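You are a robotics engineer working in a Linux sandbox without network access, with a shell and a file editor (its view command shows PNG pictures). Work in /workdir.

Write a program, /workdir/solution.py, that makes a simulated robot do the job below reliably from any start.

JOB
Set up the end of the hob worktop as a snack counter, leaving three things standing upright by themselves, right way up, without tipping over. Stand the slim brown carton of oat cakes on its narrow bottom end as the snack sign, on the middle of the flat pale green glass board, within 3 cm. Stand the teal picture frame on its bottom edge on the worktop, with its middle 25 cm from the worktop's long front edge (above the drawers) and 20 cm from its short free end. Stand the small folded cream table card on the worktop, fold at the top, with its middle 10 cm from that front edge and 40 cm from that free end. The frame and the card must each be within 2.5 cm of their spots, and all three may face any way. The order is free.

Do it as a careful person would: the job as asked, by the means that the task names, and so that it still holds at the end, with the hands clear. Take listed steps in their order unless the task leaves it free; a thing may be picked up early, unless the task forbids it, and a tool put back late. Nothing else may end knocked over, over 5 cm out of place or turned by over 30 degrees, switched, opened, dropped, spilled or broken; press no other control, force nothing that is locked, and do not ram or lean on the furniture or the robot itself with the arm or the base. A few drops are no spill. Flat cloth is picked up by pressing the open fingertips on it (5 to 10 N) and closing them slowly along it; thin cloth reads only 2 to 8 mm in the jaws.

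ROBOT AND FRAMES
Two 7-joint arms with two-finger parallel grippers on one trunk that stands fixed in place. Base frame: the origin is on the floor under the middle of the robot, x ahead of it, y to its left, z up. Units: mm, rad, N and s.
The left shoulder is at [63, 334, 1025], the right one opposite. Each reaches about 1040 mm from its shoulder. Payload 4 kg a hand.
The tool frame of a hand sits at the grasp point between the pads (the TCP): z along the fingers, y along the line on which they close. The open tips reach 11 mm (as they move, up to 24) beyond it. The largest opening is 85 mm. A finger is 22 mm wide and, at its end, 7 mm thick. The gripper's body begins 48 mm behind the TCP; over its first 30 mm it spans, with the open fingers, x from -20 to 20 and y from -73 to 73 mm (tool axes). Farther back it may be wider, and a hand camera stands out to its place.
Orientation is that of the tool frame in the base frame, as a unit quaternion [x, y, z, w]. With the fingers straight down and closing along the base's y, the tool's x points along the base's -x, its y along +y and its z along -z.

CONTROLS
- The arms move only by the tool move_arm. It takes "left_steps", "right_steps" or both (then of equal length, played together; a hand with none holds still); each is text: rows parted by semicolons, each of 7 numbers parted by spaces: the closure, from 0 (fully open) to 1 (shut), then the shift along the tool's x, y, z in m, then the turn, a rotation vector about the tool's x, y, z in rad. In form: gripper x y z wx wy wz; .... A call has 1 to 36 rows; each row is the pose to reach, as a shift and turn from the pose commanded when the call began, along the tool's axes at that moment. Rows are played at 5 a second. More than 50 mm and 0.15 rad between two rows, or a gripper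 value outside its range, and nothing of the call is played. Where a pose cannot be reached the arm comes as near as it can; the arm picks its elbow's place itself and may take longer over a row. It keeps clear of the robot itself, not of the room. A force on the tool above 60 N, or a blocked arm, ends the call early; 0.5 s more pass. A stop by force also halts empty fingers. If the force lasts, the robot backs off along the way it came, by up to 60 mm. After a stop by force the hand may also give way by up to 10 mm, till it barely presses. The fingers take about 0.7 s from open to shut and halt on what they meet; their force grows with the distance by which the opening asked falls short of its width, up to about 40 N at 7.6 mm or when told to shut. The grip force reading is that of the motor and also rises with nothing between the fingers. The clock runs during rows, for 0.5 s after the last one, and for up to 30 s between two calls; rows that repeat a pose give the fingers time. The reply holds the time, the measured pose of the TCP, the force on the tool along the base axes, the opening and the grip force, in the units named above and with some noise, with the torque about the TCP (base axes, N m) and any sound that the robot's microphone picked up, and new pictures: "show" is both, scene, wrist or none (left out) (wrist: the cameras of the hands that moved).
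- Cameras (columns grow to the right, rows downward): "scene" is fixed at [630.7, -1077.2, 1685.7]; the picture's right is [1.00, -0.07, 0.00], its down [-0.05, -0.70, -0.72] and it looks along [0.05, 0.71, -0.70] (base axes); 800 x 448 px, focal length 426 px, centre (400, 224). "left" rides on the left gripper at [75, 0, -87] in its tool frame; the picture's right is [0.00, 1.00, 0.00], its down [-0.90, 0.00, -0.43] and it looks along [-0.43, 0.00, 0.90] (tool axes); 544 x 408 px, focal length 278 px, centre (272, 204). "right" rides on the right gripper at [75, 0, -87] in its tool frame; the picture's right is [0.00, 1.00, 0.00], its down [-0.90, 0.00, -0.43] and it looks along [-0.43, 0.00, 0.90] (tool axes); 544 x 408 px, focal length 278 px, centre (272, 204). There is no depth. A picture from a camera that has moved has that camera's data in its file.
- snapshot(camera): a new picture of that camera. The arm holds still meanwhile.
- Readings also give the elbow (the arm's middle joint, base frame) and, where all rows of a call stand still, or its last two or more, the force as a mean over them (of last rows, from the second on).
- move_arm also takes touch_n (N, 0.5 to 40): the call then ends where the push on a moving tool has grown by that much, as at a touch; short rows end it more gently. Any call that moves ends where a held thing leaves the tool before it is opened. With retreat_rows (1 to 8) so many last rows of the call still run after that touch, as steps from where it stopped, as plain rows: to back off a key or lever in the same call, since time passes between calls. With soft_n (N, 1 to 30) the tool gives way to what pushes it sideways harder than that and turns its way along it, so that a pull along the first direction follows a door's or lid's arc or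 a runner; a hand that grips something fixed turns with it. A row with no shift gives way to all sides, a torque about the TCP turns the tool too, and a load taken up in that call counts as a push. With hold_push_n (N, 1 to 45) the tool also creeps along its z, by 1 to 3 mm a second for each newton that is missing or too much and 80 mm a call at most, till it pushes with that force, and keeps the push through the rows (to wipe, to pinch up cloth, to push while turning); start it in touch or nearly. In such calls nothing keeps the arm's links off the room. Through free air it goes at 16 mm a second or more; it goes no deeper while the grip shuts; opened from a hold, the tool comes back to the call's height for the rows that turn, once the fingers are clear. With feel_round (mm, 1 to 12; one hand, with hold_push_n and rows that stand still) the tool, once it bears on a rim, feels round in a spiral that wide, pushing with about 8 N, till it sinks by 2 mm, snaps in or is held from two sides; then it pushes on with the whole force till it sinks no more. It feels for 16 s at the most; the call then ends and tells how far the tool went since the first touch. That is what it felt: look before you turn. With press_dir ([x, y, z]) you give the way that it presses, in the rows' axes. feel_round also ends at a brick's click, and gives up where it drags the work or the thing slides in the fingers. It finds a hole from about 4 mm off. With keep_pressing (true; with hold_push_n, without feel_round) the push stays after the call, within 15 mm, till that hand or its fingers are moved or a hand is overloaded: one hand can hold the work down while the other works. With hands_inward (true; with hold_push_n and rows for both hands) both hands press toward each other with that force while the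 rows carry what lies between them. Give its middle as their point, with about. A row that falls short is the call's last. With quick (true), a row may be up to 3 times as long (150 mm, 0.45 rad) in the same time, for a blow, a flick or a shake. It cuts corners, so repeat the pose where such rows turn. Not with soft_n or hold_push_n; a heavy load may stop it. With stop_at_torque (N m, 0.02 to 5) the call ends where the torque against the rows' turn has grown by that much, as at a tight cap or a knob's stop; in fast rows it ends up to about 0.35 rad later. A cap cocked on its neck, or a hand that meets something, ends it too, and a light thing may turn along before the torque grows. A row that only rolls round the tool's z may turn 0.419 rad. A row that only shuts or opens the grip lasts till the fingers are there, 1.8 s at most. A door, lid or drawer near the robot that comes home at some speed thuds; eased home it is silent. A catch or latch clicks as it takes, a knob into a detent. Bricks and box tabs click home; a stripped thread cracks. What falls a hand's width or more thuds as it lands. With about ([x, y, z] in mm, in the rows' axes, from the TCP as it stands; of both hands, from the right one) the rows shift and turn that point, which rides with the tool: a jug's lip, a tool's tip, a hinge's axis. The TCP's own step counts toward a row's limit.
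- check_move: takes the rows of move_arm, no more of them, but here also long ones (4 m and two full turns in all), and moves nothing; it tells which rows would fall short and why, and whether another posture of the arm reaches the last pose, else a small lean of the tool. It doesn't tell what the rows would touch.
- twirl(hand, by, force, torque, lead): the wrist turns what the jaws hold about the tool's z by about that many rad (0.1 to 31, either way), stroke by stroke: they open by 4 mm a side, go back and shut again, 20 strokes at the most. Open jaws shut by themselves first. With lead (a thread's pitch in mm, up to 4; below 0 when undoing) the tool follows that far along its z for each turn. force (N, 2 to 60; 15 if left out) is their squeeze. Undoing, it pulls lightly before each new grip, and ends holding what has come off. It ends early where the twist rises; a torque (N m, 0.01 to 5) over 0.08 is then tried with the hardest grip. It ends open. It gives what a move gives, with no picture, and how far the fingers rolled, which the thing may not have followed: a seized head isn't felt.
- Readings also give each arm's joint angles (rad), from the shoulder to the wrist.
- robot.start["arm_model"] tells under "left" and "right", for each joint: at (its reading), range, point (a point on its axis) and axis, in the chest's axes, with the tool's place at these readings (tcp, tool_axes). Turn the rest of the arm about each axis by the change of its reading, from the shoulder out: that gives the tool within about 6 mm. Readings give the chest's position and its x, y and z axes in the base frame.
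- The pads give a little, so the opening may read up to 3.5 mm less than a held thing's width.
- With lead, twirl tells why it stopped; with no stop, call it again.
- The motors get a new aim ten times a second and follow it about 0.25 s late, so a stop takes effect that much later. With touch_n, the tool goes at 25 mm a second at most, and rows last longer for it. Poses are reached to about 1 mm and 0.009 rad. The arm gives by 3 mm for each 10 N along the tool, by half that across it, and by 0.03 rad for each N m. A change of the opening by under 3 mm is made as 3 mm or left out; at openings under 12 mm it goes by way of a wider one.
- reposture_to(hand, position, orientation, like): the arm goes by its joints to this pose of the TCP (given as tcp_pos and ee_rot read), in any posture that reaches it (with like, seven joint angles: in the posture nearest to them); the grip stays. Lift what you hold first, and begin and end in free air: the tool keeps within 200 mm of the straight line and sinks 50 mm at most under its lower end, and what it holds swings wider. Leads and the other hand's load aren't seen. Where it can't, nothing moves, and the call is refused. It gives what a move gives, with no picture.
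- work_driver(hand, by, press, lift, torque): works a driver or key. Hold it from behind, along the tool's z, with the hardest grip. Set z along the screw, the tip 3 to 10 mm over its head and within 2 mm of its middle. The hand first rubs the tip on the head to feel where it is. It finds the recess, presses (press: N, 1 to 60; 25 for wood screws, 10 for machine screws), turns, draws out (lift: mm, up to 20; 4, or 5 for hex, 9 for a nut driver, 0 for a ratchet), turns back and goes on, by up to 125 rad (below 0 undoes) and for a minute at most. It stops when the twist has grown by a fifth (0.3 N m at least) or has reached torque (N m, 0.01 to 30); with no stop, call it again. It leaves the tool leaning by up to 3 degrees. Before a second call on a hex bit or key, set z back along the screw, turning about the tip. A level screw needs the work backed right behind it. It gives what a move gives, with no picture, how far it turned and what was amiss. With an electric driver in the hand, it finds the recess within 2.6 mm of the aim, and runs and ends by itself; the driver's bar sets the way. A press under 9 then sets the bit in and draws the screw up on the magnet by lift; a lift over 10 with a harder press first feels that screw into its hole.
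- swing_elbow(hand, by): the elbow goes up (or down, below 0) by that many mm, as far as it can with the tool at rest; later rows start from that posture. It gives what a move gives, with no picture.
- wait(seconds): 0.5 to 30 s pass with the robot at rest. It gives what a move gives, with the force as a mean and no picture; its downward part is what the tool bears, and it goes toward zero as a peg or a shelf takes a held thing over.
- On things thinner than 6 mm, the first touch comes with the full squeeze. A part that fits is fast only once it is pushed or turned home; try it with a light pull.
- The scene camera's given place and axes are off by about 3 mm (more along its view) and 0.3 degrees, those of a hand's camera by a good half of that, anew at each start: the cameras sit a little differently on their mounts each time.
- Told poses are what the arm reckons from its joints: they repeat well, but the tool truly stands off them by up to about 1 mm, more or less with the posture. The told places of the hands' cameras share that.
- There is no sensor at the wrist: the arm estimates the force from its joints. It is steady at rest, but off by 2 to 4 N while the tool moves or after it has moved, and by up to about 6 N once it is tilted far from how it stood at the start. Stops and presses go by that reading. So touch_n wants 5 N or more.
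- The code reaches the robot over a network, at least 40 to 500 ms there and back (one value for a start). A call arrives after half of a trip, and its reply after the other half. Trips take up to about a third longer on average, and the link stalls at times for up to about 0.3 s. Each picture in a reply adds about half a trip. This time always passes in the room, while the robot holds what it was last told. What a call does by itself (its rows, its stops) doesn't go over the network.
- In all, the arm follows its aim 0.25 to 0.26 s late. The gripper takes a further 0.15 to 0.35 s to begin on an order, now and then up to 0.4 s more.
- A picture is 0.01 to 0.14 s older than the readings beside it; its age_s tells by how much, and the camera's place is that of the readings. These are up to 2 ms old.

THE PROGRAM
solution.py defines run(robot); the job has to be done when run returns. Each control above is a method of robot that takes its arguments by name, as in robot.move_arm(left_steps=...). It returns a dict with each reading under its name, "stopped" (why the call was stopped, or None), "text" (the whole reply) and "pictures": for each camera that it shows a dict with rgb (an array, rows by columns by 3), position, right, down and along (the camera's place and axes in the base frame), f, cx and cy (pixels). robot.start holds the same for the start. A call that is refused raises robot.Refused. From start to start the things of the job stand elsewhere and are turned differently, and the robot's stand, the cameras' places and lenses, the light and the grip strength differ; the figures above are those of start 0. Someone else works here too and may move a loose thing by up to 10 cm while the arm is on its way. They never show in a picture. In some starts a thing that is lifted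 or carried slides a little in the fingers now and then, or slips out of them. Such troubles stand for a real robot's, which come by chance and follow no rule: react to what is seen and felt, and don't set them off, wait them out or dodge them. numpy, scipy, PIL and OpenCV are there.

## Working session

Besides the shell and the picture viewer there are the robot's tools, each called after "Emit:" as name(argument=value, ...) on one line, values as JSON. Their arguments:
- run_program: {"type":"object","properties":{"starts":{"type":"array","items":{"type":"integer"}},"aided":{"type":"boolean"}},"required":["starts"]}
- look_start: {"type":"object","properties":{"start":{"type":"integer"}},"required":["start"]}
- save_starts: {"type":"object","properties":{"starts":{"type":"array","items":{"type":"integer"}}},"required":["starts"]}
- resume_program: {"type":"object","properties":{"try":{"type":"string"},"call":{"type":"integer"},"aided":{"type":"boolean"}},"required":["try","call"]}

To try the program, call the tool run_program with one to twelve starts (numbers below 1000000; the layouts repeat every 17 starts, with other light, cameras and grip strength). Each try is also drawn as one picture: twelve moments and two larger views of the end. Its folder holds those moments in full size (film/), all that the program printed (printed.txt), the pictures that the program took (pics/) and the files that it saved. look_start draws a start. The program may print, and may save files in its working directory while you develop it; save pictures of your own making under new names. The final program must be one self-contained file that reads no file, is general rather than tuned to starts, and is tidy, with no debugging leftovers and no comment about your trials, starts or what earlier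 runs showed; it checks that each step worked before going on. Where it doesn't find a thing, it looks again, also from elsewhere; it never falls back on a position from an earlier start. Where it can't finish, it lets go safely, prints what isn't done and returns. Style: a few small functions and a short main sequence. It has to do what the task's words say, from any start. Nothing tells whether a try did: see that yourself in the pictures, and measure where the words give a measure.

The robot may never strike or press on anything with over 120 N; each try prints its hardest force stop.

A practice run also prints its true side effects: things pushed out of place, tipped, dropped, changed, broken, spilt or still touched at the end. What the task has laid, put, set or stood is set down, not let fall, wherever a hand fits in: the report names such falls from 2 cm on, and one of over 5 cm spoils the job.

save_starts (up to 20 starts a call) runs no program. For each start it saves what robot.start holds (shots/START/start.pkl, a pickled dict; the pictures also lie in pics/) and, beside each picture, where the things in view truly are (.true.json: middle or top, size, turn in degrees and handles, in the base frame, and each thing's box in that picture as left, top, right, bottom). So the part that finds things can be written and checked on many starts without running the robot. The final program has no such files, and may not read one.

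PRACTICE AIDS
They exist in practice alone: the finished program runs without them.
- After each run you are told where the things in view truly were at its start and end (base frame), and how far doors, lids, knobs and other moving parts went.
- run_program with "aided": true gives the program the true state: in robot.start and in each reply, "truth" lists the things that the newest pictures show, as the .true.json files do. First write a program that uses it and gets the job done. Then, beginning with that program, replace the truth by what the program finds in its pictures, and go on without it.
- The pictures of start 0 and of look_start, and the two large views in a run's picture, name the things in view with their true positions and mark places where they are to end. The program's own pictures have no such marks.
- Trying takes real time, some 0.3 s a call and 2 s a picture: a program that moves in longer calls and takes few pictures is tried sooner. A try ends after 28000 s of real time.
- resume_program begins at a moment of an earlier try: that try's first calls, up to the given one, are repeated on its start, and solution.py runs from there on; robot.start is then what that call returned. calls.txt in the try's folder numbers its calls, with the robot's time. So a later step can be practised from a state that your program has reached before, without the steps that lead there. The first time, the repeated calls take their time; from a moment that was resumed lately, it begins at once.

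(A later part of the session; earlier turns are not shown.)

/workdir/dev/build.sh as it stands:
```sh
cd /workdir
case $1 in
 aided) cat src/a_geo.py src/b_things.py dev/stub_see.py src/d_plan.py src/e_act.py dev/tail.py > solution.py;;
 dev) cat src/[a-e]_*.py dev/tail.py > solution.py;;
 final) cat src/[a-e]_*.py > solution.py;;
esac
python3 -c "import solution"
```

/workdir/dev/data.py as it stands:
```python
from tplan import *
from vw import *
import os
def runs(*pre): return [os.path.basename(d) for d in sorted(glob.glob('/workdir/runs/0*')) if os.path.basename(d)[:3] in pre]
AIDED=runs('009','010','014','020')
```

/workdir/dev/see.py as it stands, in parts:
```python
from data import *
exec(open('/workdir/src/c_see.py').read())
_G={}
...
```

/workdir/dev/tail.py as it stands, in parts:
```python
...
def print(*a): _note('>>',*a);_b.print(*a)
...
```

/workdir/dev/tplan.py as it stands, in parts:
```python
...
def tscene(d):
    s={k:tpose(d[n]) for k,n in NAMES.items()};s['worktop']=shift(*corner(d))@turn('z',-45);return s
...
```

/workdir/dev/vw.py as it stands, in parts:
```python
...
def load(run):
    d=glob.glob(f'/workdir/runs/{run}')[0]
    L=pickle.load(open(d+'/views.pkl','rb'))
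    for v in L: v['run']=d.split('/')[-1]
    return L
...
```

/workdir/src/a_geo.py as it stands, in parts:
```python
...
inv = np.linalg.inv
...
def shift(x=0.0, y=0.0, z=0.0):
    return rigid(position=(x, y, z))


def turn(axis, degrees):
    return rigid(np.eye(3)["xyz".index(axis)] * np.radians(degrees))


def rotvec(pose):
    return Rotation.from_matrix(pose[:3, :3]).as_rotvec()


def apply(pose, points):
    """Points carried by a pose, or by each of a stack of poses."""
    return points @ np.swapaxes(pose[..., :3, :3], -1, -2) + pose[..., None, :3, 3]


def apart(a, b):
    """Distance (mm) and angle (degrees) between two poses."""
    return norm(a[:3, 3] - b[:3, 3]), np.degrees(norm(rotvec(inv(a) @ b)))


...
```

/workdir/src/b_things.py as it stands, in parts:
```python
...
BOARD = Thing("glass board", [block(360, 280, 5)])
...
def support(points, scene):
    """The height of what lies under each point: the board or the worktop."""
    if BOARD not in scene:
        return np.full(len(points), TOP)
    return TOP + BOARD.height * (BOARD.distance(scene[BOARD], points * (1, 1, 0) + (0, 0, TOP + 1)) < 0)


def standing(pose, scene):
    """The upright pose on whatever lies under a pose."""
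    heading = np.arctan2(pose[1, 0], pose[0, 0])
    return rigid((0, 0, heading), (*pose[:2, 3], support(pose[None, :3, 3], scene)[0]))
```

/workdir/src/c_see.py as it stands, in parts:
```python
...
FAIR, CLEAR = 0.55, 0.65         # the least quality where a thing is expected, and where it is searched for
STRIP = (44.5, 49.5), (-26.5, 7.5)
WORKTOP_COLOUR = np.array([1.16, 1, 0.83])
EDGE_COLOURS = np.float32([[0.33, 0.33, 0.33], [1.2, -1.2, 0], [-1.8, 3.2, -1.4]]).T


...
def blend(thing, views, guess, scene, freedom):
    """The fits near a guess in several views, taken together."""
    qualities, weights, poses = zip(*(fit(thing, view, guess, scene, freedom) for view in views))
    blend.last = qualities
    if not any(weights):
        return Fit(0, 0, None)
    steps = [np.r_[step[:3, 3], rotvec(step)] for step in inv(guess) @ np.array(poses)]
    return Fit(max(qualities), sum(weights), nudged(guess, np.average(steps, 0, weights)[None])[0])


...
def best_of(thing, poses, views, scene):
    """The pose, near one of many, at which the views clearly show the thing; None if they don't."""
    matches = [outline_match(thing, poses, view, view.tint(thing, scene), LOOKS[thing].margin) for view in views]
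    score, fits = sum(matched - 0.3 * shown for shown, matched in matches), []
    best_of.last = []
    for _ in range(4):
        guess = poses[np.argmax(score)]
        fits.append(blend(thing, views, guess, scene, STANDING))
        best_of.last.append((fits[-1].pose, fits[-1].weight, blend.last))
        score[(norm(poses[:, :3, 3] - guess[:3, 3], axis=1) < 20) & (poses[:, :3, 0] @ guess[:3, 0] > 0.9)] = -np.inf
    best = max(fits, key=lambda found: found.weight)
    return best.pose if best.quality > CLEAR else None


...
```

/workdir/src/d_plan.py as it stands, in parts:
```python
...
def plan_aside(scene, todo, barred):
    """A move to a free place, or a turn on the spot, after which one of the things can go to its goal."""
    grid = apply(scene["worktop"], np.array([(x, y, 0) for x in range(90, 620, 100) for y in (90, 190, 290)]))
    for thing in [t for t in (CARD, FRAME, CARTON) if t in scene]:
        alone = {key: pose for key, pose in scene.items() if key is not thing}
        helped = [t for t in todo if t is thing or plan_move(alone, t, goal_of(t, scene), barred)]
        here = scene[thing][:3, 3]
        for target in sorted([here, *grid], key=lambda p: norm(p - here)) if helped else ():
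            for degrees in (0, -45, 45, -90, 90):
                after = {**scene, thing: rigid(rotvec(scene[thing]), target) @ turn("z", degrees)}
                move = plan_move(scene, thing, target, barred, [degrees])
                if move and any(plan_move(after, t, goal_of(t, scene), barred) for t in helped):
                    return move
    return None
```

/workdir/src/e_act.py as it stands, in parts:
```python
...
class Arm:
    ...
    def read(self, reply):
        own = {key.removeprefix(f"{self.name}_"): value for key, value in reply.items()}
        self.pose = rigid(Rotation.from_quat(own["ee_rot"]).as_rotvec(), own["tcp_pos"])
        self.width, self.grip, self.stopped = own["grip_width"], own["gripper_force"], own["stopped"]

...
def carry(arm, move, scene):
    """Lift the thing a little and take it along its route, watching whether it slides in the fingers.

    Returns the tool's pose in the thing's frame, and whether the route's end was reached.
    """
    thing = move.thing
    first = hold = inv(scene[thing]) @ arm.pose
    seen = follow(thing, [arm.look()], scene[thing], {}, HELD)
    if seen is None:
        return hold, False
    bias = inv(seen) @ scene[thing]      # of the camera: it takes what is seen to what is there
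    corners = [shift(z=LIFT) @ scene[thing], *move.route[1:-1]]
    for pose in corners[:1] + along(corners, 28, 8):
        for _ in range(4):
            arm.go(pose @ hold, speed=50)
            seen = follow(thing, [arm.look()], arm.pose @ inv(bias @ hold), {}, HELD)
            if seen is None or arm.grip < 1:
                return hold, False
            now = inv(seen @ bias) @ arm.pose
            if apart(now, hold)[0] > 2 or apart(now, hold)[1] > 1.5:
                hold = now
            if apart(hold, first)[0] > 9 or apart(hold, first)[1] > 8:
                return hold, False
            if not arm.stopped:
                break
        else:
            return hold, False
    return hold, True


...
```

Emit:
run_program(starts=[3,4,5,6,7,8,9,10,11,12,13,14], aided=true)

```text
start 3: the program ran to its end; ended at 382 s after 242 calls; force stops 0; side effects: none; picture: runs/026_start3/film.png
truly, at the start (base frame, mm): oat cakes box middle [600.0, -236.0, 995.0], turned -135.0 degrees; glass worktop saver middle [904.0, -398.0, 912.0], turned 51.0 degrees; photo frame middle [667.0, -131.0, 1000.0], turned -135.0 degrees; hob worktop end top [601.0, 85.0, 910.0], turned -45.0 degrees; table card middle [426.0, -52.0, 933.0], turned -135.0 degrees
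truly, at the end (base frame, mm): oat cakes box middle [902.0, -399.0, 1000.0], turned -154.0 degrees; glass worktop saver middle [904.0, -398.0, 912.0], turned 51.0 degrees; photo frame middle [539.0, 116.0, 1000.0], turned -135.0 degrees; hob worktop end top [601.0, 85.0, 910.0], turned -45.0 degrees; table card middle [573.0, -130.0, 933.0], turned -134.0 degrees
truly, parts that move: milk frother start button slides from 0 (shut) to 4 (open) mm: -0 at the start, -0 to -0 on the way, -0 at the end
Looking again: the oat cake carton slid in the fingers.
Looking again: the oat cake carton slid in the fingers.
Looking again: the table card is no longer where it was.

start 4: the program ran to its end; ended at 154 s after 146 calls; force stops 0; side effects: none; picture: runs/026_start4/film.png
truly, at the start (base frame, mm): oat cakes box middle [718.0, -202.0, 995.0], turned -135.0 degrees; glass worktop saver middle [940.0, -448.0, 912.0], turned 58.0 degrees; photo frame middle [539.0, -41.0, 1000.0], turned -135.0 degrees; hob worktop end top [601.0, 85.0, 910.0], turned -45.0 degrees; table card middle [643.0, -60.0, 933.0], turned -135.0 degrees
truly, at the end (base frame, mm): oat cakes box middle [938.0, -449.0, 1000.0], turned -155.0 degrees; glass worktop saver middle [940.0, -448.0, 912.0], turned 58.0 degrees; photo frame middle [541.0, 116.0, 1000.0], turned -134.0 degrees; hob worktop end top [601.0, 85.0, 910.0], turned -45.0 degrees; table card middle [574.0, -134.0, 933.0], turned -135.0 degrees
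truly, parts that move: milk frother start button slides from 0 (shut) to 4 (open) mm: -0 at the start, -0 to -0 on the way, -0 at the end; kettle switch turns from 0 (shut) to 14 (open) degrees: 0 at the start, 0 to 0 on the way, 0 at the end

start 5: the program ran to its end; ended at 194 s after 175 calls; force stops 0; side effects: none; picture: runs/026_start5/film.png
truly, at the start (base frame, mm): oat cakes box middle [829.0, -175.0, 995.0], turned -135.0 degrees; glass worktop saver middle [961.0, -443.0, 912.0], turned 42.0 degrees; photo frame middle [666.0, -168.0, 1000.0], turned -135.0 degrees; hob worktop end top [601.0, 85.0, 910.0], turned -45.0 degrees; table card middle [390.0, 124.0, 933.0], turned -135.0 degrees
truly, at the end (base frame, mm): oat cakes box middle [958.0, -443.0, 1000.0], turned -155.0 degrees; glass worktop saver middle [961.0, -443.0, 912.0], turned 42.0 degrees; photo frame middle [540.0, 116.0, 1000.0], turned -134.0 degrees; hob worktop end top [601.0, 85.0, 910.0], turned -45.0 degrees; table card middle [574.0, -131.0, 933.0], turned -133.0 degrees
truly, parts that move: milk frother start button slides from 0 (shut) to 4 (open) mm: -0 at the start, -0 to -0 on the way, -0 at the end; kettle switch turns from 0 (shut) to 14 (open) degrees: 0 at the start, 0 to 0 on the way, 0 at the end; end unit top drawer slides from 0 (shut) to 492 (open) mm: 0 at the start, 0 to 0 on the way, 0 at the end

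start 6: the program ran to its end; ended at 181 s after 166 calls; force stops 0; side effects: none; picture: runs/026_start6/film.png
truly, at the start (base frame, mm): oat cakes box middle [693.0, -208.0, 995.0], turned -135.0 degrees; glass worktop saver middle [937.0, -392.0, 912.0], turned -135.0 degrees; photo frame middle [623.0, -71.0, 1000.0], turned -135.0 degrees; hob worktop end top [601.0, 85.0, 910.0], turned -45.0 degrees; table card middle [361.0, 153.0, 933.0], turned -135.0 degrees
truly, at the end (base frame, mm): oat cakes box middle [934.0, -392.0, 1000.0], turned -155.0 degrees; glass worktop saver middle [937.0, -392.0, 912.0], turned -135.0 degrees; photo frame middle [541.0, 119.0, 1000.0], turned -135.0 degrees; hob worktop end top [601.0, 85.0, 910.0], turned -45.0 degrees; table card middle [576.0, -130.0, 933.0], turned -133.0 degrees
truly, parts that move: kettle switch turns from 0 (shut) to 14 (open) degrees: 0 at the start, 0 to 0 on the way, 0 at the end; milk frother start button slides from 0 (shut) to 4 (open) mm: -0 at the start, -0 to -0 on the way, -0 at the end; end unit top drawer slides from 0 (shut) to 492 (open) mm: 0 at the start, 0 to 0 on the way, 0 at the end

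start 7: the program ran to its end; ended at 183 s after 153 calls; force stops 0; side effects: none; picture: runs/026_start7/film.png
truly, at the start (base frame, mm): oat cakes box middle [788.0, -264.0, 995.0], turned -135.0 degrees; glass worktop saver middle [941.0, -490.0, 912.0], turned 40.0 degrees; photo frame middle [653.0, -226.0, 1000.0], turned -135.0 degrees; hob worktop end top [601.0, 14.0, 910.0], turned -45.0 degrees; table card middle [480.0, -131.0, 933.0], turned -135.0 degrees
truly, at the end (base frame, mm): oat cakes box middle [938.0, -493.0, 1000.0], turned -155.0 degrees; glass worktop saver middle [941.0, -490.0, 912.0], turned 40.0 degrees; photo frame middle [545.0, 46.0, 1000.0], turned -135.0 degrees; hob worktop end top [601.0, 14.0, 910.0], turned -45.0 degrees; table card middle [579.0, -203.0, 933.0], turned -138.0 degrees
truly, parts that move: kettle switch turns from 0 (shut) to 14 (open) degrees: 0 at the start, 0 to 0 on the way, 0 at the end; milk frother start button slides from 0 (shut) to 4 (open) mm: -0 at the start, -0 to -0 on the way, -0 at the end; end unit top drawer slides from 0 (shut) to 492 (open) mm: 0 at the start, 0 to 0 on the way, 0 at the end

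start 8: the program ran to its end; ended at 194 s after 167 calls; force stops 0; side effects: none; picture: runs/026_start8/film.png
truly, at the start (base frame, mm): oat cakes box middle [626.0, -268.0, 995.0], turned -135.0 degrees; glass worktop saver middle [937.0, -392.0, 912.0], turned -135.0 degrees; photo frame middle [581.0, -113.0, 1000.0], turned -135.0 degrees; hob worktop end top [601.0, 85.0, 910.0], turned -45.0 degrees; table card middle [392.0, -25.0, 933.0], turned -135.0 degrees; cocoa jug middle [657.0, 374.0, 945.0], turned -135.0 degrees
truly, at the end (base frame, mm): oat cakes box middle [933.0, -393.0, 1000.0], turned -155.0 degrees; glass worktop saver middle [937.0, -392.0, 912.0], turned -135.0 degrees; photo frame middle [541.0, 117.0, 1000.0], turned -135.0 degrees; hob worktop end top [601.0, 85.0, 910.0], turned -45.0 degrees; table card middle [577.0, -132.0, 933.0], turned -138.0 degrees
truly, parts that move: kettle switch turns from 0 (shut) to 14 (open) degrees: 0 at the start, 0 to 0 on the way, 0 at the end; end unit top drawer slides from 0 (shut) to 492 (open) mm: 0 at the start, 0 to 0 on the way, 0 at the end
Looking again: the table card is no longer where it was.

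start 9: the program ran to its end; ended at 177 s after 166 calls; force stops 0; side effects: none; picture: runs/026_start9/film.png
truly, at the start (base frame, mm): oat cakes box middle [760.0, -293.0, 995.0], turned -135.0 degrees; glass worktop saver middle [955.0, -506.0, 912.0], turned -132.0 degrees; photo frame middle [635.0, -215.0, 1000.0], turned -135.0 degrees; hob worktop end top [601.0, 14.0, 910.0], turned -45.0 degrees; table card middle [361.0, -17.0, 933.0], turned -135.0 degrees; cocoa jug middle [657.0, 304.0, 945.0], turned -135.0 degrees
truly, at the end (base frame, mm): oat cakes box middle [952.0, -507.0, 1000.0], turned -170.0 degrees; glass worktop saver middle [955.0, -506.0, 912.0], turned -132.0 degrees; photo frame middle [540.0, 46.0, 1000.0], turned -135.0 degrees; hob worktop end top [601.0, 14.0, 910.0], turned -45.0 degrees; table card middle [574.0, -202.0, 933.0], turned -135.0 degrees
truly, parts that move: milk frother start button slides from 0 (shut) to 4 (open) mm: -0 at the start, -0 to -0 on the way, -0 at the end; kettle switch turns from 0 (shut) to 14 (open) degrees: 0 at the start, 0 to 0 on the way, 0 at the end

start 10: the program ran to its end; ended at 242 s after 195 calls; force stops 0; side effects: none; picture: runs/026_start10/film.png
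truly, at the start (base frame, mm): oat cakes box middle [782.0, -167.0, 995.0], turned -135.0 degrees; glass worktop saver middle [937.0, -392.0, 912.0], turned -135.0 degrees; photo frame middle [629.0, -79.0, 1000.0], turned -135.0 degrees; hob worktop end top [601.0, 85.0, 910.0], turned -45.0 degrees; table card middle [500.0, -57.0, 933.0], turned -135.0 degrees; cocoa jug middle [657.0, 374.0, 945.0], turned -135.0 degrees
truly, at the end (base frame, mm): oat cakes box middle [935.0, -394.0, 1000.0], turned -155.0 degrees; glass worktop saver middle [937.0, -392.0, 912.0], turned -135.0 degrees; photo frame middle [542.0, 119.0, 1000.0], turned -135.0 degrees; hob worktop end top [601.0, 85.0, 910.0], turned -45.0 degrees; table card middle [576.0, -128.0, 933.0], turned -124.0 degrees
truly, parts that move: kettle switch turns from 0 (shut) to 14 (open) degrees: 0 at the start, 0 to 0 on the way, 0 at the end; milk frother start button slides from 0 (shut) to 4 (open) mm: -0 at the start, -0 to -0 on the way, -0 at the end; end unit top drawer slides from 0 (shut) to 492 (open) mm: 0 at the start, 0 to 0 on the way, 0 at the end
Looking again: the table card is no longer where it was.
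Looking again: the table card slid in the fingers.

start 11: the program ran to its end; ended at 203 s after 155 calls; force stops 0; side effects: none; picture: runs/026_start11/film.png
truly, at the start (base frame, mm): oat cakes box middle [746.0, -268.0, 995.0], turned -135.0 degrees; glass worktop saver middle [937.0, -392.0, 912.0], turned -135.0 degrees; photo frame middle [674.0, -122.0, 1000.0], turned -135.0 degrees; hob worktop end top [601.0, 85.0, 910.0], turned -45.0 degrees; table card middle [494.0, -28.0, 933.0], turned -135.0 degrees
truly, at the end (base frame, mm): oat cakes box middle [934.0, -394.0, 1000.0], turned -155.0 degrees; glass worktop saver middle [937.0, -392.0, 912.0], turned -135.0 degrees; photo frame middle [540.0, 119.0, 1000.0], turned -135.0 degrees; hob worktop end top [601.0, 85.0, 910.0], turned -45.0 degrees; table card middle [577.0, -131.0, 933.0], turned -135.0 degrees
truly, parts that move: kettle switch turns from 0 (shut) to 14 (open) degrees: 0 at the start, 0 to 0 on the way, 0 at the end; milk frother start button slides from 0 (shut) to 4 (open) mm: -0 at the start, -0 to -0 on the way, -0 at the end; end unit top drawer slides from 0 (shut) to 492 (open) mm: 0 at the start, 0 to 0 on the way, 0 at the end

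start 12: the program ran to its end; ended at 265 s after 177 calls; force stops 0; side effects: none; picture: runs/026_start12/film.png
truly, at the start (base frame, mm): oat cakes box middle [735.0, -157.0, 995.0], turned -135.0 degrees; glass worktop saver middle [937.0, -392.0, 912.0], turned -135.0 degrees; photo frame middle [653.0, -101.0, 1000.0], turned -135.0 degrees; hob worktop end top [601.0, 85.0, 910.0], turned -45.0 degrees; table card middle [461.0, 201.0, 933.0], turned -135.0 degrees; cocoa jug middle [657.0, 374.0, 945.0], turned -135.0 degrees; mobile phone middle [834.0, -14.0, 914.0], turned -115.0 degrees
truly, at the end (base frame, mm): oat cakes box middle [935.0, -394.0, 1000.0], turned -155.0 degrees; glass worktop saver middle [937.0, -392.0, 912.0], turned -135.0 degrees; photo frame middle [540.0, 118.0, 1000.0], turned -136.0 degrees; hob worktop end top [601.0, 85.0, 910.0], turned -45.0 degrees; table card middle [575.0, -130.0, 933.0], turned -155.0 degrees
truly, parts that move: kettle switch turns from 0 (shut) to 14 (open) degrees: 0 at the start, 0 to 0 on the way, 0 at the end; milk frother start button slides from 0 (shut) to 4 (open) mm: -0 at the start, -0 to -0 on the way, -0 at the end; end unit top drawer slides from 0 (shut) to 492 (open) mm: 0 at the start, 0 to 0 on the way, 0 at the end

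start 13: the program ran to its end; ended at 173 s after 162 calls; force stops 0; side effects: none; picture: runs/026_start13/film.png
truly, at the start (base frame, mm): oat cakes box middle [707.0, -216.0, 995.0], turned -135.0 degrees; glass worktop saver middle [906.0, -429.0, 912.0], turned 41.0 degrees; photo frame middle [665.0, -153.0, 1000.0], turned -135.0 degrees; hob worktop end top [601.0, 85.0, 910.0], turned -45.0 degrees; table card middle [544.0, -16.0, 933.0], turned -135.0 degrees; cocoa jug middle [657.0, 374.0, 945.0], turned -135.0 degrees
truly, at the end (base frame, mm): oat cakes box middle [904.0, -429.0, 1000.0], turned -155.0 degrees; glass worktop saver middle [906.0, -429.0, 912.0], turned 41.0 degrees; photo frame middle [541.0, 117.0, 1000.0], turned -135.0 degrees; hob worktop end top [601.0, 85.0, 910.0], turned -45.0 degrees; table card middle [575.0, -132.0, 933.0], turned -136.0 degrees
truly, parts that move: kettle switch turns from 0 (shut) to 14 (open) degrees: 0 at the start, 0 to 0 on the way, 0 at the end; milk frother start button slides from 0 (shut) to 4 (open) mm: -0 at the start, -0 to -0 on the way, -0 at the end; end unit top drawer slides from 0 (shut) to 492 (open) mm: 0 at the start, 0 to 0 on the way, 0 at the end

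start 14: the program ran to its end; ended at 228 s after 167 calls; force stops 0; side effects: none; picture: runs/026_start14/film.png
truly, at the start (base frame, mm): oat cakes box middle [744.0, -269.0, 995.0], turned -135.0 degrees; glass worktop saver middle [972.0, -357.0, 912.0], turned -135.0 degrees; photo frame middle [709.0, -81.0, 1000.0], turned -135.0 degrees; hob worktop end top [636.0, 120.0, 910.0], turned -45.0 degrees; table card middle [497.0, -2.0, 933.0], turned -135.0 degrees
truly, at the end (base frame, mm): oat cakes box middle [971.0, -361.0, 1000.0], turned -156.0 degrees; glass worktop saver middle [972.0, -357.0, 912.0], turned -135.0 degrees; photo frame middle [573.0, 149.0, 1000.0], turned -136.0 degrees; hob worktop end top [636.0, 120.0, 910.0], turned -45.0 degrees; table card middle [607.0, -100.0, 933.0], turned -135.0 degrees
truly, parts that move: milk frother start button slides from 0 (shut) to 4 (open) mm: -0 at the start, -0 to -0 on the way, -0 at the end; kettle switch turns from 0 (shut) to 14 (open) degrees: 0 at the start, 0 to 0 on the way, 0 at the end; end unit top drawer slides from 0 (shut) to 492 (open) mm: 0 at the start, 0 to 0 on the way, 0 at the end
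Looking again: the table card is no longer where it was.
```

```bash
cd /workdir; python3 dev/sum.py 026; du -sh runs; df -h . | tail -1
```

```text
3 END t=380 2/0 3/0 4/0 moves 5
    2 t=1 find_worktop  [221.6  81.1 910. ] -45.05 e [-0.5  4. ]
    31 t=56 carry box False [20.  1.] 8.7 (0, 0.0)
    >> Looking again: the oat cake carton slid in the fingers.
    61 t=103 carry box False [19.6  1.1] 9.0 (0, 0.0)
    >> Looking again: the oat cake carton slid in the fingers.
      CHANGED card [-20.  71.   0.] yaw -135.0 tilt 0 in ['approach', 'card'] call 184
    >> Looking again: the card is no longer where it was.
4 END t=153 2/0 5/0 1/0 moves 3
    2 t=2 find_worktop  [221.9  82.6 910. ] -45.25 e [-1.4  5.2]
    121 t=133 approach card ('right', 0) room 15 legs 1 e 3.8
5 END t=193 3/0 4/0 3/0 moves 3
    2 t=2 find_worktop  [220.5  80.4 910. ] -44.86 e [-0.9  2.7]
6 END t=180 3/0 7/0 5/0 moves 3
    2 t=1 find_worktop  [222.9  81.9 910. ] -44.99 e [-0.2  5.4]
7 END t=182 4/0 8/0 7/0 moves 3
    2 t=1 find_worktop  [225.7  10.2 910. ] -45.17 e [2.3 6.9]
8 END t=193 4/0 5/0 5/0 moves 3
      CHANGED card [ 4. -3.  0.] yaw -135.0 tilt 0 in ['approach', 'card'] call 118
      CHANGED card [ 17. -15.   0.] yaw -137.0 tilt 0 in ['approach', 'card'] call 119
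      CHANGED card [ 52. -46.   0.] yaw -139.0 tilt 0 in ['withdraw', 'card'] call 120
    >> Looking again: the card is no longer where it was.
9 END t=176 3/0 5/0 3/0 moves 3
    127 t=144 approach card ('right', 2) room 15 legs 1 e 3.2
10 END t=241 3/0 7/0 7/0 moves 4
      CHANGED card [ 31. -46.   0.] yaw -134.0 tilt 0 in ['approach', 'card'] call 118
      CHANGED card [ 4. -6.  0.] yaw -134.0 tilt 0 in ['approach', 'card'] call 119
      CHANGED card [  6. -10.   0.] yaw -134.0 tilt 0 in ['withdraw', 'card'] call 120
    >> Looking again: the card is no longer where it was.
    149 t=185 carry card False [13.   5.8] 18.3 (7, 0.0)
      STOP 150 ['set_down', 'card'] stopped in row 6 : the force on the tool changed by as much as was asked; the commanded pose now l
    >> Looking again: the card slid in the fingers.
11 END t=201 4/0 6/0 5/0 moves 3
12 END t=263 3/0 5/0 5/0 moves 3
13 END t=172 2/0 5/0 3/0 moves 3
    25 t=37 approach box ('right', 0) room 4 legs 1 e 0.8
14 END t=226 4/0 1/0 1/0 moves 3
    2 t=1 find_worktop  [254.8 113.4 910. ] -45.01 e [0.1 0.8]
      CHANGED card [70. 44.  0.] yaw -135.0 tilt 0 in ['approach', 'card'] call 115
    >> Looking again: the card is no longer where it was.
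3.1G	runs
/dev/vda        252G  4.7G   77G   6% /
```

```bash
cd /workdir; sed -i "s/not l.startswith('3 ')/l[:2] not in('2 ','3 ')/" dev/sum.py
head -20 runs/026_start3/log.txt | cut -c1-150; grep -h "grip oat" runs/02[346]_*/log.txt | awk '{print $NF}' | sort -n | tr '\n' ' '; echo; grep -H "carry oat.*False" runs/0*/log.txt | cut -c1-120
```

```text
2 t=1 find_worktop  [221.6  81.1 910. ] -45.05 e [-0.5  4. ]
11 t=24 survey  arton [492.  44.] e=0.6 frame [466. 165.] e=1.5  card [238.  51.] e=0.8 board [821. 143.] e=0.9
25 t=49 approach oat cakes box ('right', 0) room 13 legs 2 e 0.7
28 t=54 grip oat cakes box 46.0 47.6 8.6
31 t=56 carry oat cakes box False [20.  1.] 8.7 (0, 0.0)
32 t=58 set_down oat cakes box -1.7 (1, 0.0)
>> Looking again: the oat cake carton slid in the fingers.
41 t=71 survey  arton [492.  42.] e=0.7 frame [466. 164.] e=1.3  card [237.  51.] e=1.3 board [821. 144.] e=0.6
55 t=96 approach oat cakes box ('right', 0) room 13 legs 2 e 0.2
58 t=100 grip oat cakes box 46.0 47.6 9.3
61 t=103 carry oat cakes box False [19.6  1.1] 9.0 (0, 0.0)
62 t=105 set_down oat cakes box -1.7 (0, 0.0)
>> Looking again: the oat cake carton slid in the fingers.
71 t=118 survey  arton [492.  42.] e=0.4 frame [466. 164.] e=1.6  card [238.  50.] e=0.7 board [821. 144.] e=0.9
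85 t=142 approach oat cakes box ('right', 0) room 13 legs 2 e 0.3
88 t=146 grip oat cakes box 46.0 47.6 8.6
117 t=179 carry oat cakes box True [3.1 2.5] 8.5 (0, 19.0)
118 t=182 set_down oat cakes box -0.8 (0, 5.0)
127 t=195 survey  arton [822. 142.] e=1.3 frame [466. 164.] e=1.5  card [238.  51.] e=0.4 board [821. 143.] e=1.3
141 t=221 approach photo frame ('right', 0) room 15 legs 1 e 0.1
8.5 8.6 8.6 8.6 8.6 8.7 8.8 9.1 9.1 9.3 9.3 9.3 9.4 9.7 9.7 9.8 10.1 10.3 10.6 10.6 11.0 11.1 11.7 11.8 12.2 12.2 12.2 12.2 12.9 13.2 13.7 14.7 
runs/014_start33/log.txt:31 t=44 carry oat cakes box False [0.4 0.4] 12.6 (2, 0.0)
runs/020_start34/log.txt:25 t=36 carry oat cakes box False [0.2 0.2] 0.0 (0, 0.0)
runs/023_start1025/log.txt:31 t=36 carry oat cakes box False [0.3 0.3] 13.5 (0, 0.0)
runs/023_start1038/log.txt:63 t=72 carry oat cakes box False [0.6 0.2] 9.5 (0, 0.0)
runs/026_start3/log.txt:31 t=56 carry oat cakes box False [20.  1.] 8.7 (0, 0.0)
runs/026_start3/log.txt:61 t=103 carry oat cakes box False [19.6  1.1] 9.0 (0, 0.0)
```

```bash
cd /workdir && python3 - <<'E'
import glob,re
for f in sorted(glob.glob('runs/0*/log.txt')):
    L=open(f).read().splitlines()
    for i,l in enumerate(L):
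        if ' carry ' in l and 'False' in l and f[5:8]>='020':
            g=[x for x in L[:i] if ' grip ' in x][-1]
            print(f[5:-8],int(l.split()[0])-int(g.split()[0]),l.split('carry')[1])
E
cd dev; python3 - <<'E'
from see import *
for r in ['024_start0','026_start5']:
  for v in load(r):
    if v['phase']==['carry','oat cakes box']:
        s=tscene(v['truth']);t=v['truth']['oat cakes box']
        p=inv(s[BOARD])@shift(*t['centre'])@turn('z',t['yaw'])
        if 120<abs(p[0,3])<240: print(r,v['call'],p[:2,3].round(),np.degrees(rotvec(p)[2]).round())
E
```

```text
020_start34 3  oat cakes box False [0.2 0.2] 0.0 (0, 0.0)
023_start1025 3  oat cakes box False [0.3 0.3] 13.5 (0, 0.0)
023_start1038 3  photo frame False [0.6 0.3] 26.0 (0, 0.0)
023_start1038 3  oat cakes box False [0.6 0.2] 9.5 (0, 0.0)
023_start1038 3  photo frame False [0.1 0.3] 20.4 (0, 0.0)
024_start1 3  table card False [9.1 0.4] 21.7 (8, 0.0)
026_start10 5  table card False [13.   5.8] 18.3 (7, 0.0)
026_start3 3  oat cakes box False [20.  1.] 8.7 (0, 0.0)
026_start3 3  oat cakes box False [19.6  1.1] 9.0 (0, 0.0)
024_start0 44 [ 223. -118.] 72.0
024_start0 46 [ 199. -105.] 70.0
024_start0 48 [174. -90.] 69.0
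024_start0 50 [150. -78.] 68.0
024_start0 52 [124. -65.] 66.0
026_start5 36 [236. -66.] 89.0
026_start5 38 [210. -58.] 87.0
026_start5 40 [184. -50.] 85.0
026_start5 42 [158. -44.] 84.0
026_start5 44 [131. -35.] 82.0
```

```bash
cd /workdir && python3 - <<'E'
s=open('src/e_act.py').read()
s=s.replace('''            if apart(hold, first)[0] > 9 or apart(hold, first)[1] > 8:
                return hold, False
''','''            if np.any(np.greater(apart(hold, first), (9, 8))) and is_level(thing, pose, scene):
                return hold, False
''')
open('src/e_act.py','w').write(s)
s=open('src/b_things.py').read()
s=s.replace('''def standing(pose, scene):''','''def is_level(thing, pose, scene):
    """Whether the thing could be put down here, and not across the board's edge."""
    return np.ptp(support(apply(pose, thing.shell), scene)) == 0


def standing(pose, scene):''')
open('src/b_things.py','w').write(s)
s=open('src/d_plan.py').read()
s=s.replace("range(90, 620, 100)","range(90, 500, 100)")
open('src/d_plan.py','w').write(s)
s=open('src/c_see.py').read()
s=s.replace("    blend.last = qualities\n","").replace("    best_of.last = []\n","").replace("        best_of.last.append((fits[-1].pose, fits[-1].weight, blend.last))\n","")
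s=s.replace('''STRIP = (44.5, 49.5), (-26.5, 7.5)
WORKTOP_COLOUR = np.array([1.16, 1, 0.83])
EDGE_COLOURS = np.float32([[0.33, 0.33, 0.33], [1.2, -1.2, 0], [-1.8, 3.2, -1.4]]).T
''','''STRIP = (44.5, 49.5), (-26.5, 7.5)               # the light strip on an open finger, along the tool's y and z
WORKTOP_COLOUR = np.array([1.16, 1, 0.83])       # red, green and blue in white light
EDGE_COLOURS = np.float32([[0.33, 0.33, 0.33], [1.2, -1.2, 0], [-1.8, 3.2, -1.4]]).T    # light, red and yellow
''')
open('src/c_see.py','w').write(s)
# dev-only instrumentation for the offline tests
s=open('dev/see.py').read()
s=s.replace("exec(open('/workdir/src/c_see.py').read())","""_s=open('/workdir/src/c_see.py').read()
_s=_s.replace("    if not any(weights):","    blend.last = qualities\\n    if not any(weights):").replace("    for _ in range(4):\\n        guess =","    best_of.last = []\\n    for _ in range(4):\\n        guess =").replace("        score[(norm","        best_of.last.append((fits[-1].pose, fits[-1].weight, blend.last))\\n        score[(norm")
exec(_s)""")
open('dev/see.py','w').write(s)
E
awk 'length>120{print FILENAME": "FNR": "length}' src/*.py; sh dev/build.sh dev
```

```text
(no output)
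```

Emit:
run_program(starts=[15,16,1010,1038,1025,1032,1020,1014,1028,1021,1008,1024], aided=true)

```text
start 15: the program ran to its end; ended at 328 s after 212 calls; force stops 0; side effects: none; picture: runs/027_start15/film.png
truly, at the start (base frame, mm): oat cakes box middle [811.0, -227.0, 995.0], turned -135.0 degrees; glass worktop saver middle [945.0, -467.0, 912.0], turned -131.0 degrees; photo frame middle [692.0, -147.0, 1000.0], turned -135.0 degrees; hob worktop end top [601.0, 85.0, 910.0], turned -45.0 degrees; table card middle [559.0, -24.0, 933.0], turned -135.0 degrees
truly, at the end (base frame, mm): oat cakes box middle [940.0, -467.0, 1000.0], turned -154.0 degrees; glass worktop saver middle [945.0, -467.0, 912.0], turned -131.0 degrees; photo frame middle [540.0, 120.0, 1000.0], turned -135.0 degrees; hob worktop end top [601.0, 85.0, 910.0], turned -45.0 degrees; table card middle [576.0, -127.0, 933.0], turned -134.0 degrees
truly, parts that move: milk frother start button slides from 0 (shut) to 4 (open) mm: -0 at the start, -0 to -0 on the way, -0 at the end; kettle switch turns from 0 (shut) to 14 (open) degrees: 0 at the start, 0 to 0 on the way, 0 at the end; end unit top drawer slides from 0 (shut) to 492 (open) mm: 0 at the start, 0 to 0 on the way, 0 at the end
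Looking again: the oat cake carton slid in the fingers.
Looking again: the table card is no longer where it was.

start 16: the program ran to its end; ended at 218 s after 173 calls; force stops 0; side effects: none; picture: runs/027_start16/film.png
truly, at the start (base frame, mm): oat cakes box middle [761.0, -35.0, 995.0], turned -135.0 degrees; glass worktop saver middle [928.0, -366.0, 912.0], turned -47.0 degrees; photo frame middle [616.0, 1.0, 1000.0], turned -135.0 degrees; hob worktop end top [636.0, 120.0, 910.0], turned -45.0 degrees; table card middle [507.0, 22.0, 933.0], turned -135.0 degrees; cocoa jug middle [693.0, 410.0, 945.0], turned -135.0 degrees
truly, at the end (base frame, mm): oat cakes box middle [926.0, -366.0, 1000.0], turned -156.0 degrees; glass worktop saver middle [928.0, -366.0, 912.0], turned -48.0 degrees; photo frame middle [577.0, 151.0, 1000.0], turned -134.0 degrees; hob worktop end top [636.0, 120.0, 910.0], turned -45.0 degrees; table card middle [610.0, -89.0, 933.0], turned -124.0 degrees
truly, parts that move: kettle switch turns from 0 (shut) to 14 (open) degrees: 0 at the start, 0 to 0 on the way, 0 at the end; milk frother start button slides from 0 (shut) to 4 (open) mm: -0 at the start, -0 to -0 on the way, -0 at the end; end unit top drawer slides from 0 (shut) to 492 (open) mm: 0 at the start, 0 to 0 on the way, 0 at the end
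Looking again: the table card is no longer where it was.

start 1010: the program ran to its end; ended at 219 s after 159 calls; force stops 0; side effects: none; picture: runs/027_start1010/film.png
truly, at the start (base frame, mm): oat cakes box middle [788.0, -264.0, 995.0], turned -135.0 degrees; glass worktop saver middle [941.0, -490.0, 912.0], turned 40.0 degrees; photo frame middle [653.0, -226.0, 1000.0], turned -135.0 degrees; hob worktop end top [601.0, 14.0, 910.0], turned -45.0 degrees; table card middle [480.0, -131.0, 933.0], turned -135.0 degrees; cocoa jug middle [657.0, 304.0, 945.0], turned -135.0 degrees
truly, at the end (base frame, mm): oat cakes box middle [937.0, -491.0, 1000.0], turned -155.0 degrees; glass worktop saver middle [941.0, -490.0, 912.0], turned 40.0 degrees; photo frame middle [539.0, 47.0, 1000.0], turned -135.0 degrees; hob worktop end top [601.0, 14.0, 910.0], turned -45.0 degrees; table card middle [577.0, -202.0, 933.0], turned -136.0 degrees
truly, parts that move: kettle switch turns from 0 (shut) to 14 (open) degrees: 0 at the start, 0 to 0 on the way, 0 at the end; milk frother start button slides from 0 (shut) to 4 (open) mm: -0 at the start, -0 to -0 on the way, -0 at the end; end unit top drawer slides from 0 (shut) to 492 (open) mm: 0 at the start, 0 to 0 on the way, 0 at the end

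start 1038: the program ran to its end; ended at 259 s after 215 calls; force stops 0; side effects: none; picture: runs/027_start1038/film.png
truly, at the start (base frame, mm): oat cakes box middle [740.0, -172.0, 995.0], turned -135.0 degrees; glass worktop saver middle [861.0, -399.0, 912.0], turned 39.0 degrees; photo frame middle [641.0, -136.0, 1000.0], turned -135.0 degrees; hob worktop end top [636.0, 50.0, 910.0], turned -45.0 degrees; table card middle [565.0, -90.0, 933.0], turned -135.0 degrees; cocoa jug middle [692.0, 339.0, 945.0], turned -135.0 degrees
truly, at the end (base frame, mm): oat cakes box middle [861.0, -399.0, 1000.0], turned -135.0 degrees; glass worktop saver middle [861.0, -399.0, 912.0], turned 39.0 degrees; photo frame middle [575.0, 81.0, 1000.0], turned -130.0 degrees; hob worktop end top [636.0, 50.0, 910.0], turned -45.0 degrees; table card middle [610.0, -166.0, 933.0], turned -135.0 degrees
truly, parts that move: milk frother start button slides from 0 (shut) to 4 (open) mm: -0 at the start, -0 to -0 on the way, -0 at the end; kettle switch turns from 0 (shut) to 14 (open) degrees: 0 at the start, 0 to 0 on the way, 0 at the end; end unit top drawer slides from 0 (shut) to 492 (open) mm: 0 at the start, 0 to 0 on the way, 0 at the end
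Looking again: the picture frame slid in the fingers.
Looking again: the oat cake carton slid in the fingers.

start 1025: the program ran to its end; ended at 198 s after 178 calls; force stops 0; side effects: none; picture: runs/027_start1025/film.png
truly, at the start (base frame, mm): oat cakes box middle [829.0, -175.0, 995.0], turned -135.0 degrees; glass worktop saver middle [961.0, -443.0, 912.0], turned 42.0 degrees; photo frame middle [666.0, -168.0, 1000.0], turned -135.0 degrees; hob worktop end top [601.0, 85.0, 910.0], turned -45.0 degrees; table card middle [390.0, 124.0, 933.0], turned -135.0 degrees; cocoa jug middle [657.0, 374.0, 945.0], turned -135.0 degrees
truly, at the end (base frame, mm): oat cakes box middle [958.0, -444.0, 1000.0], turned -155.0 degrees; glass worktop saver middle [961.0, -443.0, 912.0], turned 42.0 degrees; photo frame middle [541.0, 119.0, 1000.0], turned -135.0 degrees; hob worktop end top [601.0, 85.0, 910.0], turned -45.0 degrees; table card middle [577.0, -130.0, 933.0], turned -135.0 degrees
truly, parts that move: kettle switch turns from 0 (shut) to 14 (open) degrees: 0 at the start, 0 to 0 on the way, 0 at the end; milk frother start button slides from 0 (shut) to 4 (open) mm: -0 at the start, -0 to -0 on the way, -0 at the end; end unit top drawer slides from 0 (shut) to 492 (open) mm: 0 at the start, 0 to 0 on the way, 0 at the end
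Not done: the table card was not seen standing on its spot.

start 1032: the program ran to its end; ended at 217 s after 177 calls; force stops 0; side effects: none; picture: runs/027_start1032/film.png
truly, at the start (base frame, mm): oat cakes box middle [735.0, -157.0, 995.0], turned -135.0 degrees; glass worktop saver middle [937.0, -392.0, 912.0], turned -135.0 degrees; photo frame middle [653.0, -101.0, 1000.0], turned -135.0 degrees; hob worktop end top [601.0, 85.0, 910.0], turned -45.0 degrees; table card middle [461.0, 201.0, 933.0], turned -135.0 degrees; cocoa jug middle [657.0, 374.0, 945.0], turned -135.0 degrees
truly, at the end (base frame, mm): oat cakes box middle [934.0, -393.0, 1000.0], turned -155.0 degrees; glass worktop saver middle [937.0, -392.0, 912.0], turned -135.0 degrees; photo frame middle [540.0, 115.0, 1000.0], turned -135.0 degrees; hob worktop end top [601.0, 85.0, 910.0], turned -45.0 degrees; table card middle [575.0, -130.0, 933.0], turned -154.0 degrees
truly, parts that move: kettle switch turns from 0 (shut) to 14 (open) degrees: 0 at the start, 0 to 0 on the way, 0 at the end; milk frother start button slides from 0 (shut) to 4 (open) mm: -0 at the start, -0 to -0 on the way, -0 at the end; end unit top drawer slides from 0 (shut) to 492 (open) mm: 0 at the start, 0 to 0 on the way, 0 at the end

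start 1020: the program ran to its end; ended at 232 s after 202 calls; force stops 0; side effects: none; picture: runs/027_start1020/film.png
truly, at the start (base frame, mm): oat cakes box middle [724.0, -158.0, 995.0], turned -135.0 degrees; glass worktop saver middle [909.0, -504.0, 912.0], turned 56.0 degrees; photo frame middle [542.0, -132.0, 1000.0], turned -135.0 degrees; hob worktop end top [601.0, 14.0, 910.0], turned -45.0 degrees; table card middle [482.0, 137.0, 933.0], turned -135.0 degrees; cocoa jug middle [657.0, 304.0, 945.0], turned -135.0 degrees
truly, at the end (base frame, mm): oat cakes box middle [906.0, -506.0, 1000.0], turned -155.0 degrees; glass worktop saver middle [909.0, -504.0, 912.0], turned 55.0 degrees; photo frame middle [540.0, 48.0, 1000.0], turned -135.0 degrees; hob worktop end top [601.0, 14.0, 910.0], turned -45.0 degrees; table card middle [575.0, -200.0, 933.0], turned 163.0 degrees
truly, parts that move: kettle switch turns from 0 (shut) to 14 (open) degrees: 0 at the start, 0 to 0 on the way, 0 at the end; milk frother start button slides from 0 (shut) to 4 (open) mm: -0 at the start, -0 to -0 on the way, -0 at the end
Looking again: the table card is no longer where it was.

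start 1014: the program ran to its end; ended at 164 s after 152 calls; force stops 0; side effects: none; picture: runs/027_start1014/film.png
truly, at the start (base frame, mm): oat cakes box middle [746.0, -268.0, 995.0], turned -135.0 degrees; glass worktop saver middle [937.0, -392.0, 912.0], turned -135.0 degrees; photo frame middle [674.0, -122.0, 1000.0], turned -135.0 degrees; hob worktop end top [601.0, 85.0, 910.0], turned -45.0 degrees; table card middle [494.0, -28.0, 933.0], turned -135.0 degrees; cocoa jug middle [657.0, 374.0, 945.0], turned -135.0 degrees
truly, at the end (base frame, mm): oat cakes box middle [934.0, -393.0, 1000.0], turned -155.0 degrees; glass worktop saver middle [937.0, -392.0, 912.0], turned -135.0 degrees; photo frame middle [539.0, 117.0, 1000.0], turned -135.0 degrees; hob worktop end top [601.0, 85.0, 910.0], turned -45.0 degrees; table card middle [575.0, -131.0, 933.0], turned -136.0 degrees
truly, parts that move: kettle switch turns from 0 (shut) to 14 (open) degrees: 0 at the start, 0 to 0 on the way, 0 at the end; milk frother start button slides from 0 (shut) to 4 (open) mm: -0 at the start, -0 to -0 on the way, -0 at the end; end unit top drawer slides from 0 (shut) to 492 (open) mm: 0 at the start, 0 to 0 on the way, 0 at the end

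start 1028: the program ran to its end; ended at 203 s after 161 calls; force stops 0; side effects: none; picture: runs/027_start1028/film.png
truly, at the start (base frame, mm): oat cakes box middle [626.0, -268.0, 995.0], turned -135.0 degrees; glass worktop saver middle [937.0, -392.0, 912.0], turned -135.0 degrees; photo frame middle [581.0, -113.0, 1000.0], turned -135.0 degrees; hob worktop end top [601.0, 85.0, 910.0], turned -45.0 degrees; table card middle [392.0, -25.0, 933.0], turned -135.0 degrees
truly, at the end (base frame, mm): oat cakes box middle [937.0, -395.0, 1000.0], turned -155.0 degrees; glass worktop saver middle [937.0, -392.0, 912.0], turned -135.0 degrees; photo frame middle [539.0, 115.0, 1000.0], turned -135.0 degrees; hob worktop end top [601.0, 85.0, 910.0], turned -45.0 degrees; table card middle [573.0, -131.0, 933.0], turned -136.0 degrees

start 1021: the program ran to its end; ended at 189 s after 154 calls; force stops 0; side effects: none; picture: runs/027_start1021/film.png
truly, at the start (base frame, mm): oat cakes box middle [740.0, -172.0, 995.0], turned -135.0 degrees; glass worktop saver middle [861.0, -399.0, 912.0], turned 39.0 degrees; photo frame middle [641.0, -136.0, 1000.0], turned -135.0 degrees; hob worktop end top [636.0, 50.0, 910.0], turned -45.0 degrees; table card middle [565.0, -90.0, 933.0], turned -135.0 degrees; cocoa jug middle [692.0, 339.0, 945.0], turned -135.0 degrees
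truly, at the end (base frame, mm): oat cakes box middle [860.0, -400.0, 1000.0], turned -135.0 degrees; glass worktop saver middle [861.0, -399.0, 912.0], turned 39.0 degrees; photo frame middle [575.0, 82.0, 1000.0], turned -135.0 degrees; hob worktop end top [636.0, 50.0, 910.0], turned -45.0 degrees; table card middle [610.0, -166.0, 933.0], turned -136.0 degrees
truly, parts that move: kettle switch turns from 0 (shut) to 14 (open) degrees: 0 at the start, 0 to 0 on the way, 0 at the end; milk frother start button slides from 0 (shut) to 4 (open) mm: -0 at the start, -0 to -0 on the way, -0 at the end; end unit top drawer slides from 0 (shut) to 492 (open) mm: 0 at the start, 0 to 0 on the way, 0 at the end

start 1008: the program ran to its end; ended at 209 s after 172 calls; force stops 0; side effects: none; picture: runs/027_start1008/film.png
truly, at the start (base frame, mm): oat cakes box middle [829.0, -175.0, 995.0], turned -135.0 degrees; glass worktop saver middle [961.0, -443.0, 912.0], turned 42.0 degrees; photo frame middle [666.0, -168.0, 1000.0], turned -135.0 degrees; hob worktop end top [601.0, 85.0, 910.0], turned -45.0 degrees; table card middle [390.0, 125.0, 933.0], turned -135.0 degrees; cocoa jug middle [657.0, 374.0, 945.0], turned -135.0 degrees; mobile phone middle [834.0, -14.0, 914.0], turned -115.0 degrees
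truly, at the end (base frame, mm): oat cakes box middle [959.0, -446.0, 1000.0], turned -155.0 degrees; glass worktop saver middle [961.0, -443.0, 912.0], turned 42.0 degrees; photo frame middle [539.0, 117.0, 1000.0], turned -135.0 degrees; hob worktop end top [601.0, 85.0, 910.0], turned -45.0 degrees; table card middle [574.0, -130.0, 933.0], turned -135.0 degrees
truly, parts that move: milk frother start button slides from 0 (shut) to 4 (open) mm: -0 at the start, -0 to -0 on the way, -0 at the end; kettle switch turns from 0 (shut) to 14 (open) degrees: 0 at the start, 0 to 0 on the way, 0 at the end; end unit top drawer slides from 0 (shut) to 492 (open) mm: 0 at the start, 0 to 0 on the way, 0 at the end

start 1024: the program ran to its end; ended at 314 s after 222 calls; force stops 0; side effects: none; picture: runs/027_start1024/film.png
truly, at the start (base frame, mm): oat cakes box middle [718.0, -202.0, 995.0], turned -135.0 degrees; glass worktop saver middle [940.0, -448.0, 912.0], turned 58.0 degrees; photo frame middle [539.0, -41.0, 1000.0], turned -135.0 degrees; hob worktop end top [601.0, 85.0, 910.0], turned -45.0 degrees; table card middle [643.0, -60.0, 933.0], turned -135.0 degrees
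truly, at the end (base frame, mm): oat cakes box middle [938.0, -449.0, 1000.0], turned -149.0 degrees; glass worktop saver middle [940.0, -448.0, 912.0], turned 58.0 degrees; photo frame middle [542.0, 116.0, 1000.0], turned -134.0 degrees; hob worktop end top [601.0, 85.0, 910.0], turned -45.0 degrees; table card middle [576.0, -131.0, 933.0], turned -136.0 degrees
truly, parts that move: milk frother start button slides from 0 (shut) to 4 (open) mm: -0 at the start, -0 to -0 on the way, -0 at the end; kettle switch turns from 0 (shut) to 14 (open) degrees: 0 at the start, 0 to 0 on the way, 0 at the end; end unit top drawer slides from 0 (shut) to 492 (open) mm: 0 at the start, 0 to 0 on the way, 0 at the end
Looking again: the oat cake carton slid in the fingers.
Looking again: the oat cake carton slid in the fingers.
Looking again: the table card is no longer where it was.
```

```bash
cd /workdir; python3 dev/sum.py 027
```

```text
15 END t=326 5/0 7/0 8/0 moves 4
    33 t=58 carry box False [22.2  0.5] 9.9 (0, 0.0)
    >> Looking again: the oat cake carton slid in the fingers.
      CHANGED card [37. 30.  0.] yaw -136.0 tilt 0 in ['approach', 'card'] call 160
      CHANGED card [20. 18.  0.] yaw -136.0 tilt 0 in ['approach', 'card'] call 161
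    >> Looking again: the card is no longer where it was.
16 END t=217 2/0 5/0 10/0 moves 3
      CHANGED card [ 23. -52.   0.] yaw -135.0 tilt 0 in ['approach', 'card'] call 125
    >> Looking again: the card is no longer where it was.
      STOP 163 ['set_down', 'card'] stopped in row 4 : the force on the tool changed by as much as was asked; the commanded pose now l
1008 END t=208 4/0 4/0 4/0 moves 3
1010 END t=217 4/0 5/0 5/0 moves 3
1014 END t=163 3/0 4/0 4/0 moves 3
1020 END t=232 4/0 6/0 6/0 moves 3
      CHANGED card [31. 86.  0.] yaw -134.0 tilt 0 in ['approach', 'card'] call 122
    >> Looking again: the card is no longer where it was.
1021 END t=188 1/0 5/0 4/0 moves 3
1024 END t=312 2/0 5/0 5/0 moves 5
    47 t=64 carry box False [9.  8.2] 10.5 (5, 10.0)
    >> Looking again: the oat cake carton slid in the fingers.
    77 t=108 carry box False [20.7  1. ] 10.1 (0, 5.0)
    >> Looking again: the oat cake carton slid in the fingers.
      CHANGED card [-48.  27.   0.] yaw -137.0 tilt 0 in ['approach', 'card'] call 174
    >> Looking again: the card is no longer where it was.
1025 END t=197 3/0 7/0 6/0 moves 3
    178 t=198 survey  arton [893. 146.] e=1.5 frame [198. 250.] e=1.6  card None e=none board [891. 146.] e=2.3
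    >> Not done: the card was not seen standing on its spot.
1028 END t=201 3/0 2/0 3/0 moves 3
1032 END t=216 3/0 3/0 5/0 moves 3
1038 END t=258 0/0 4/0 4/0 moves 5
    50 t=66 carry frame False [9.1 0.4] 21.5 (1, 13.0)
    >> Looking again: the picture frame slid in the fingers.
    96 t=116 carry box False [10.2  5.7] 12.2 (3, 9.0)
    >> Looking again: the oat cake carton slid in the fingers.
```

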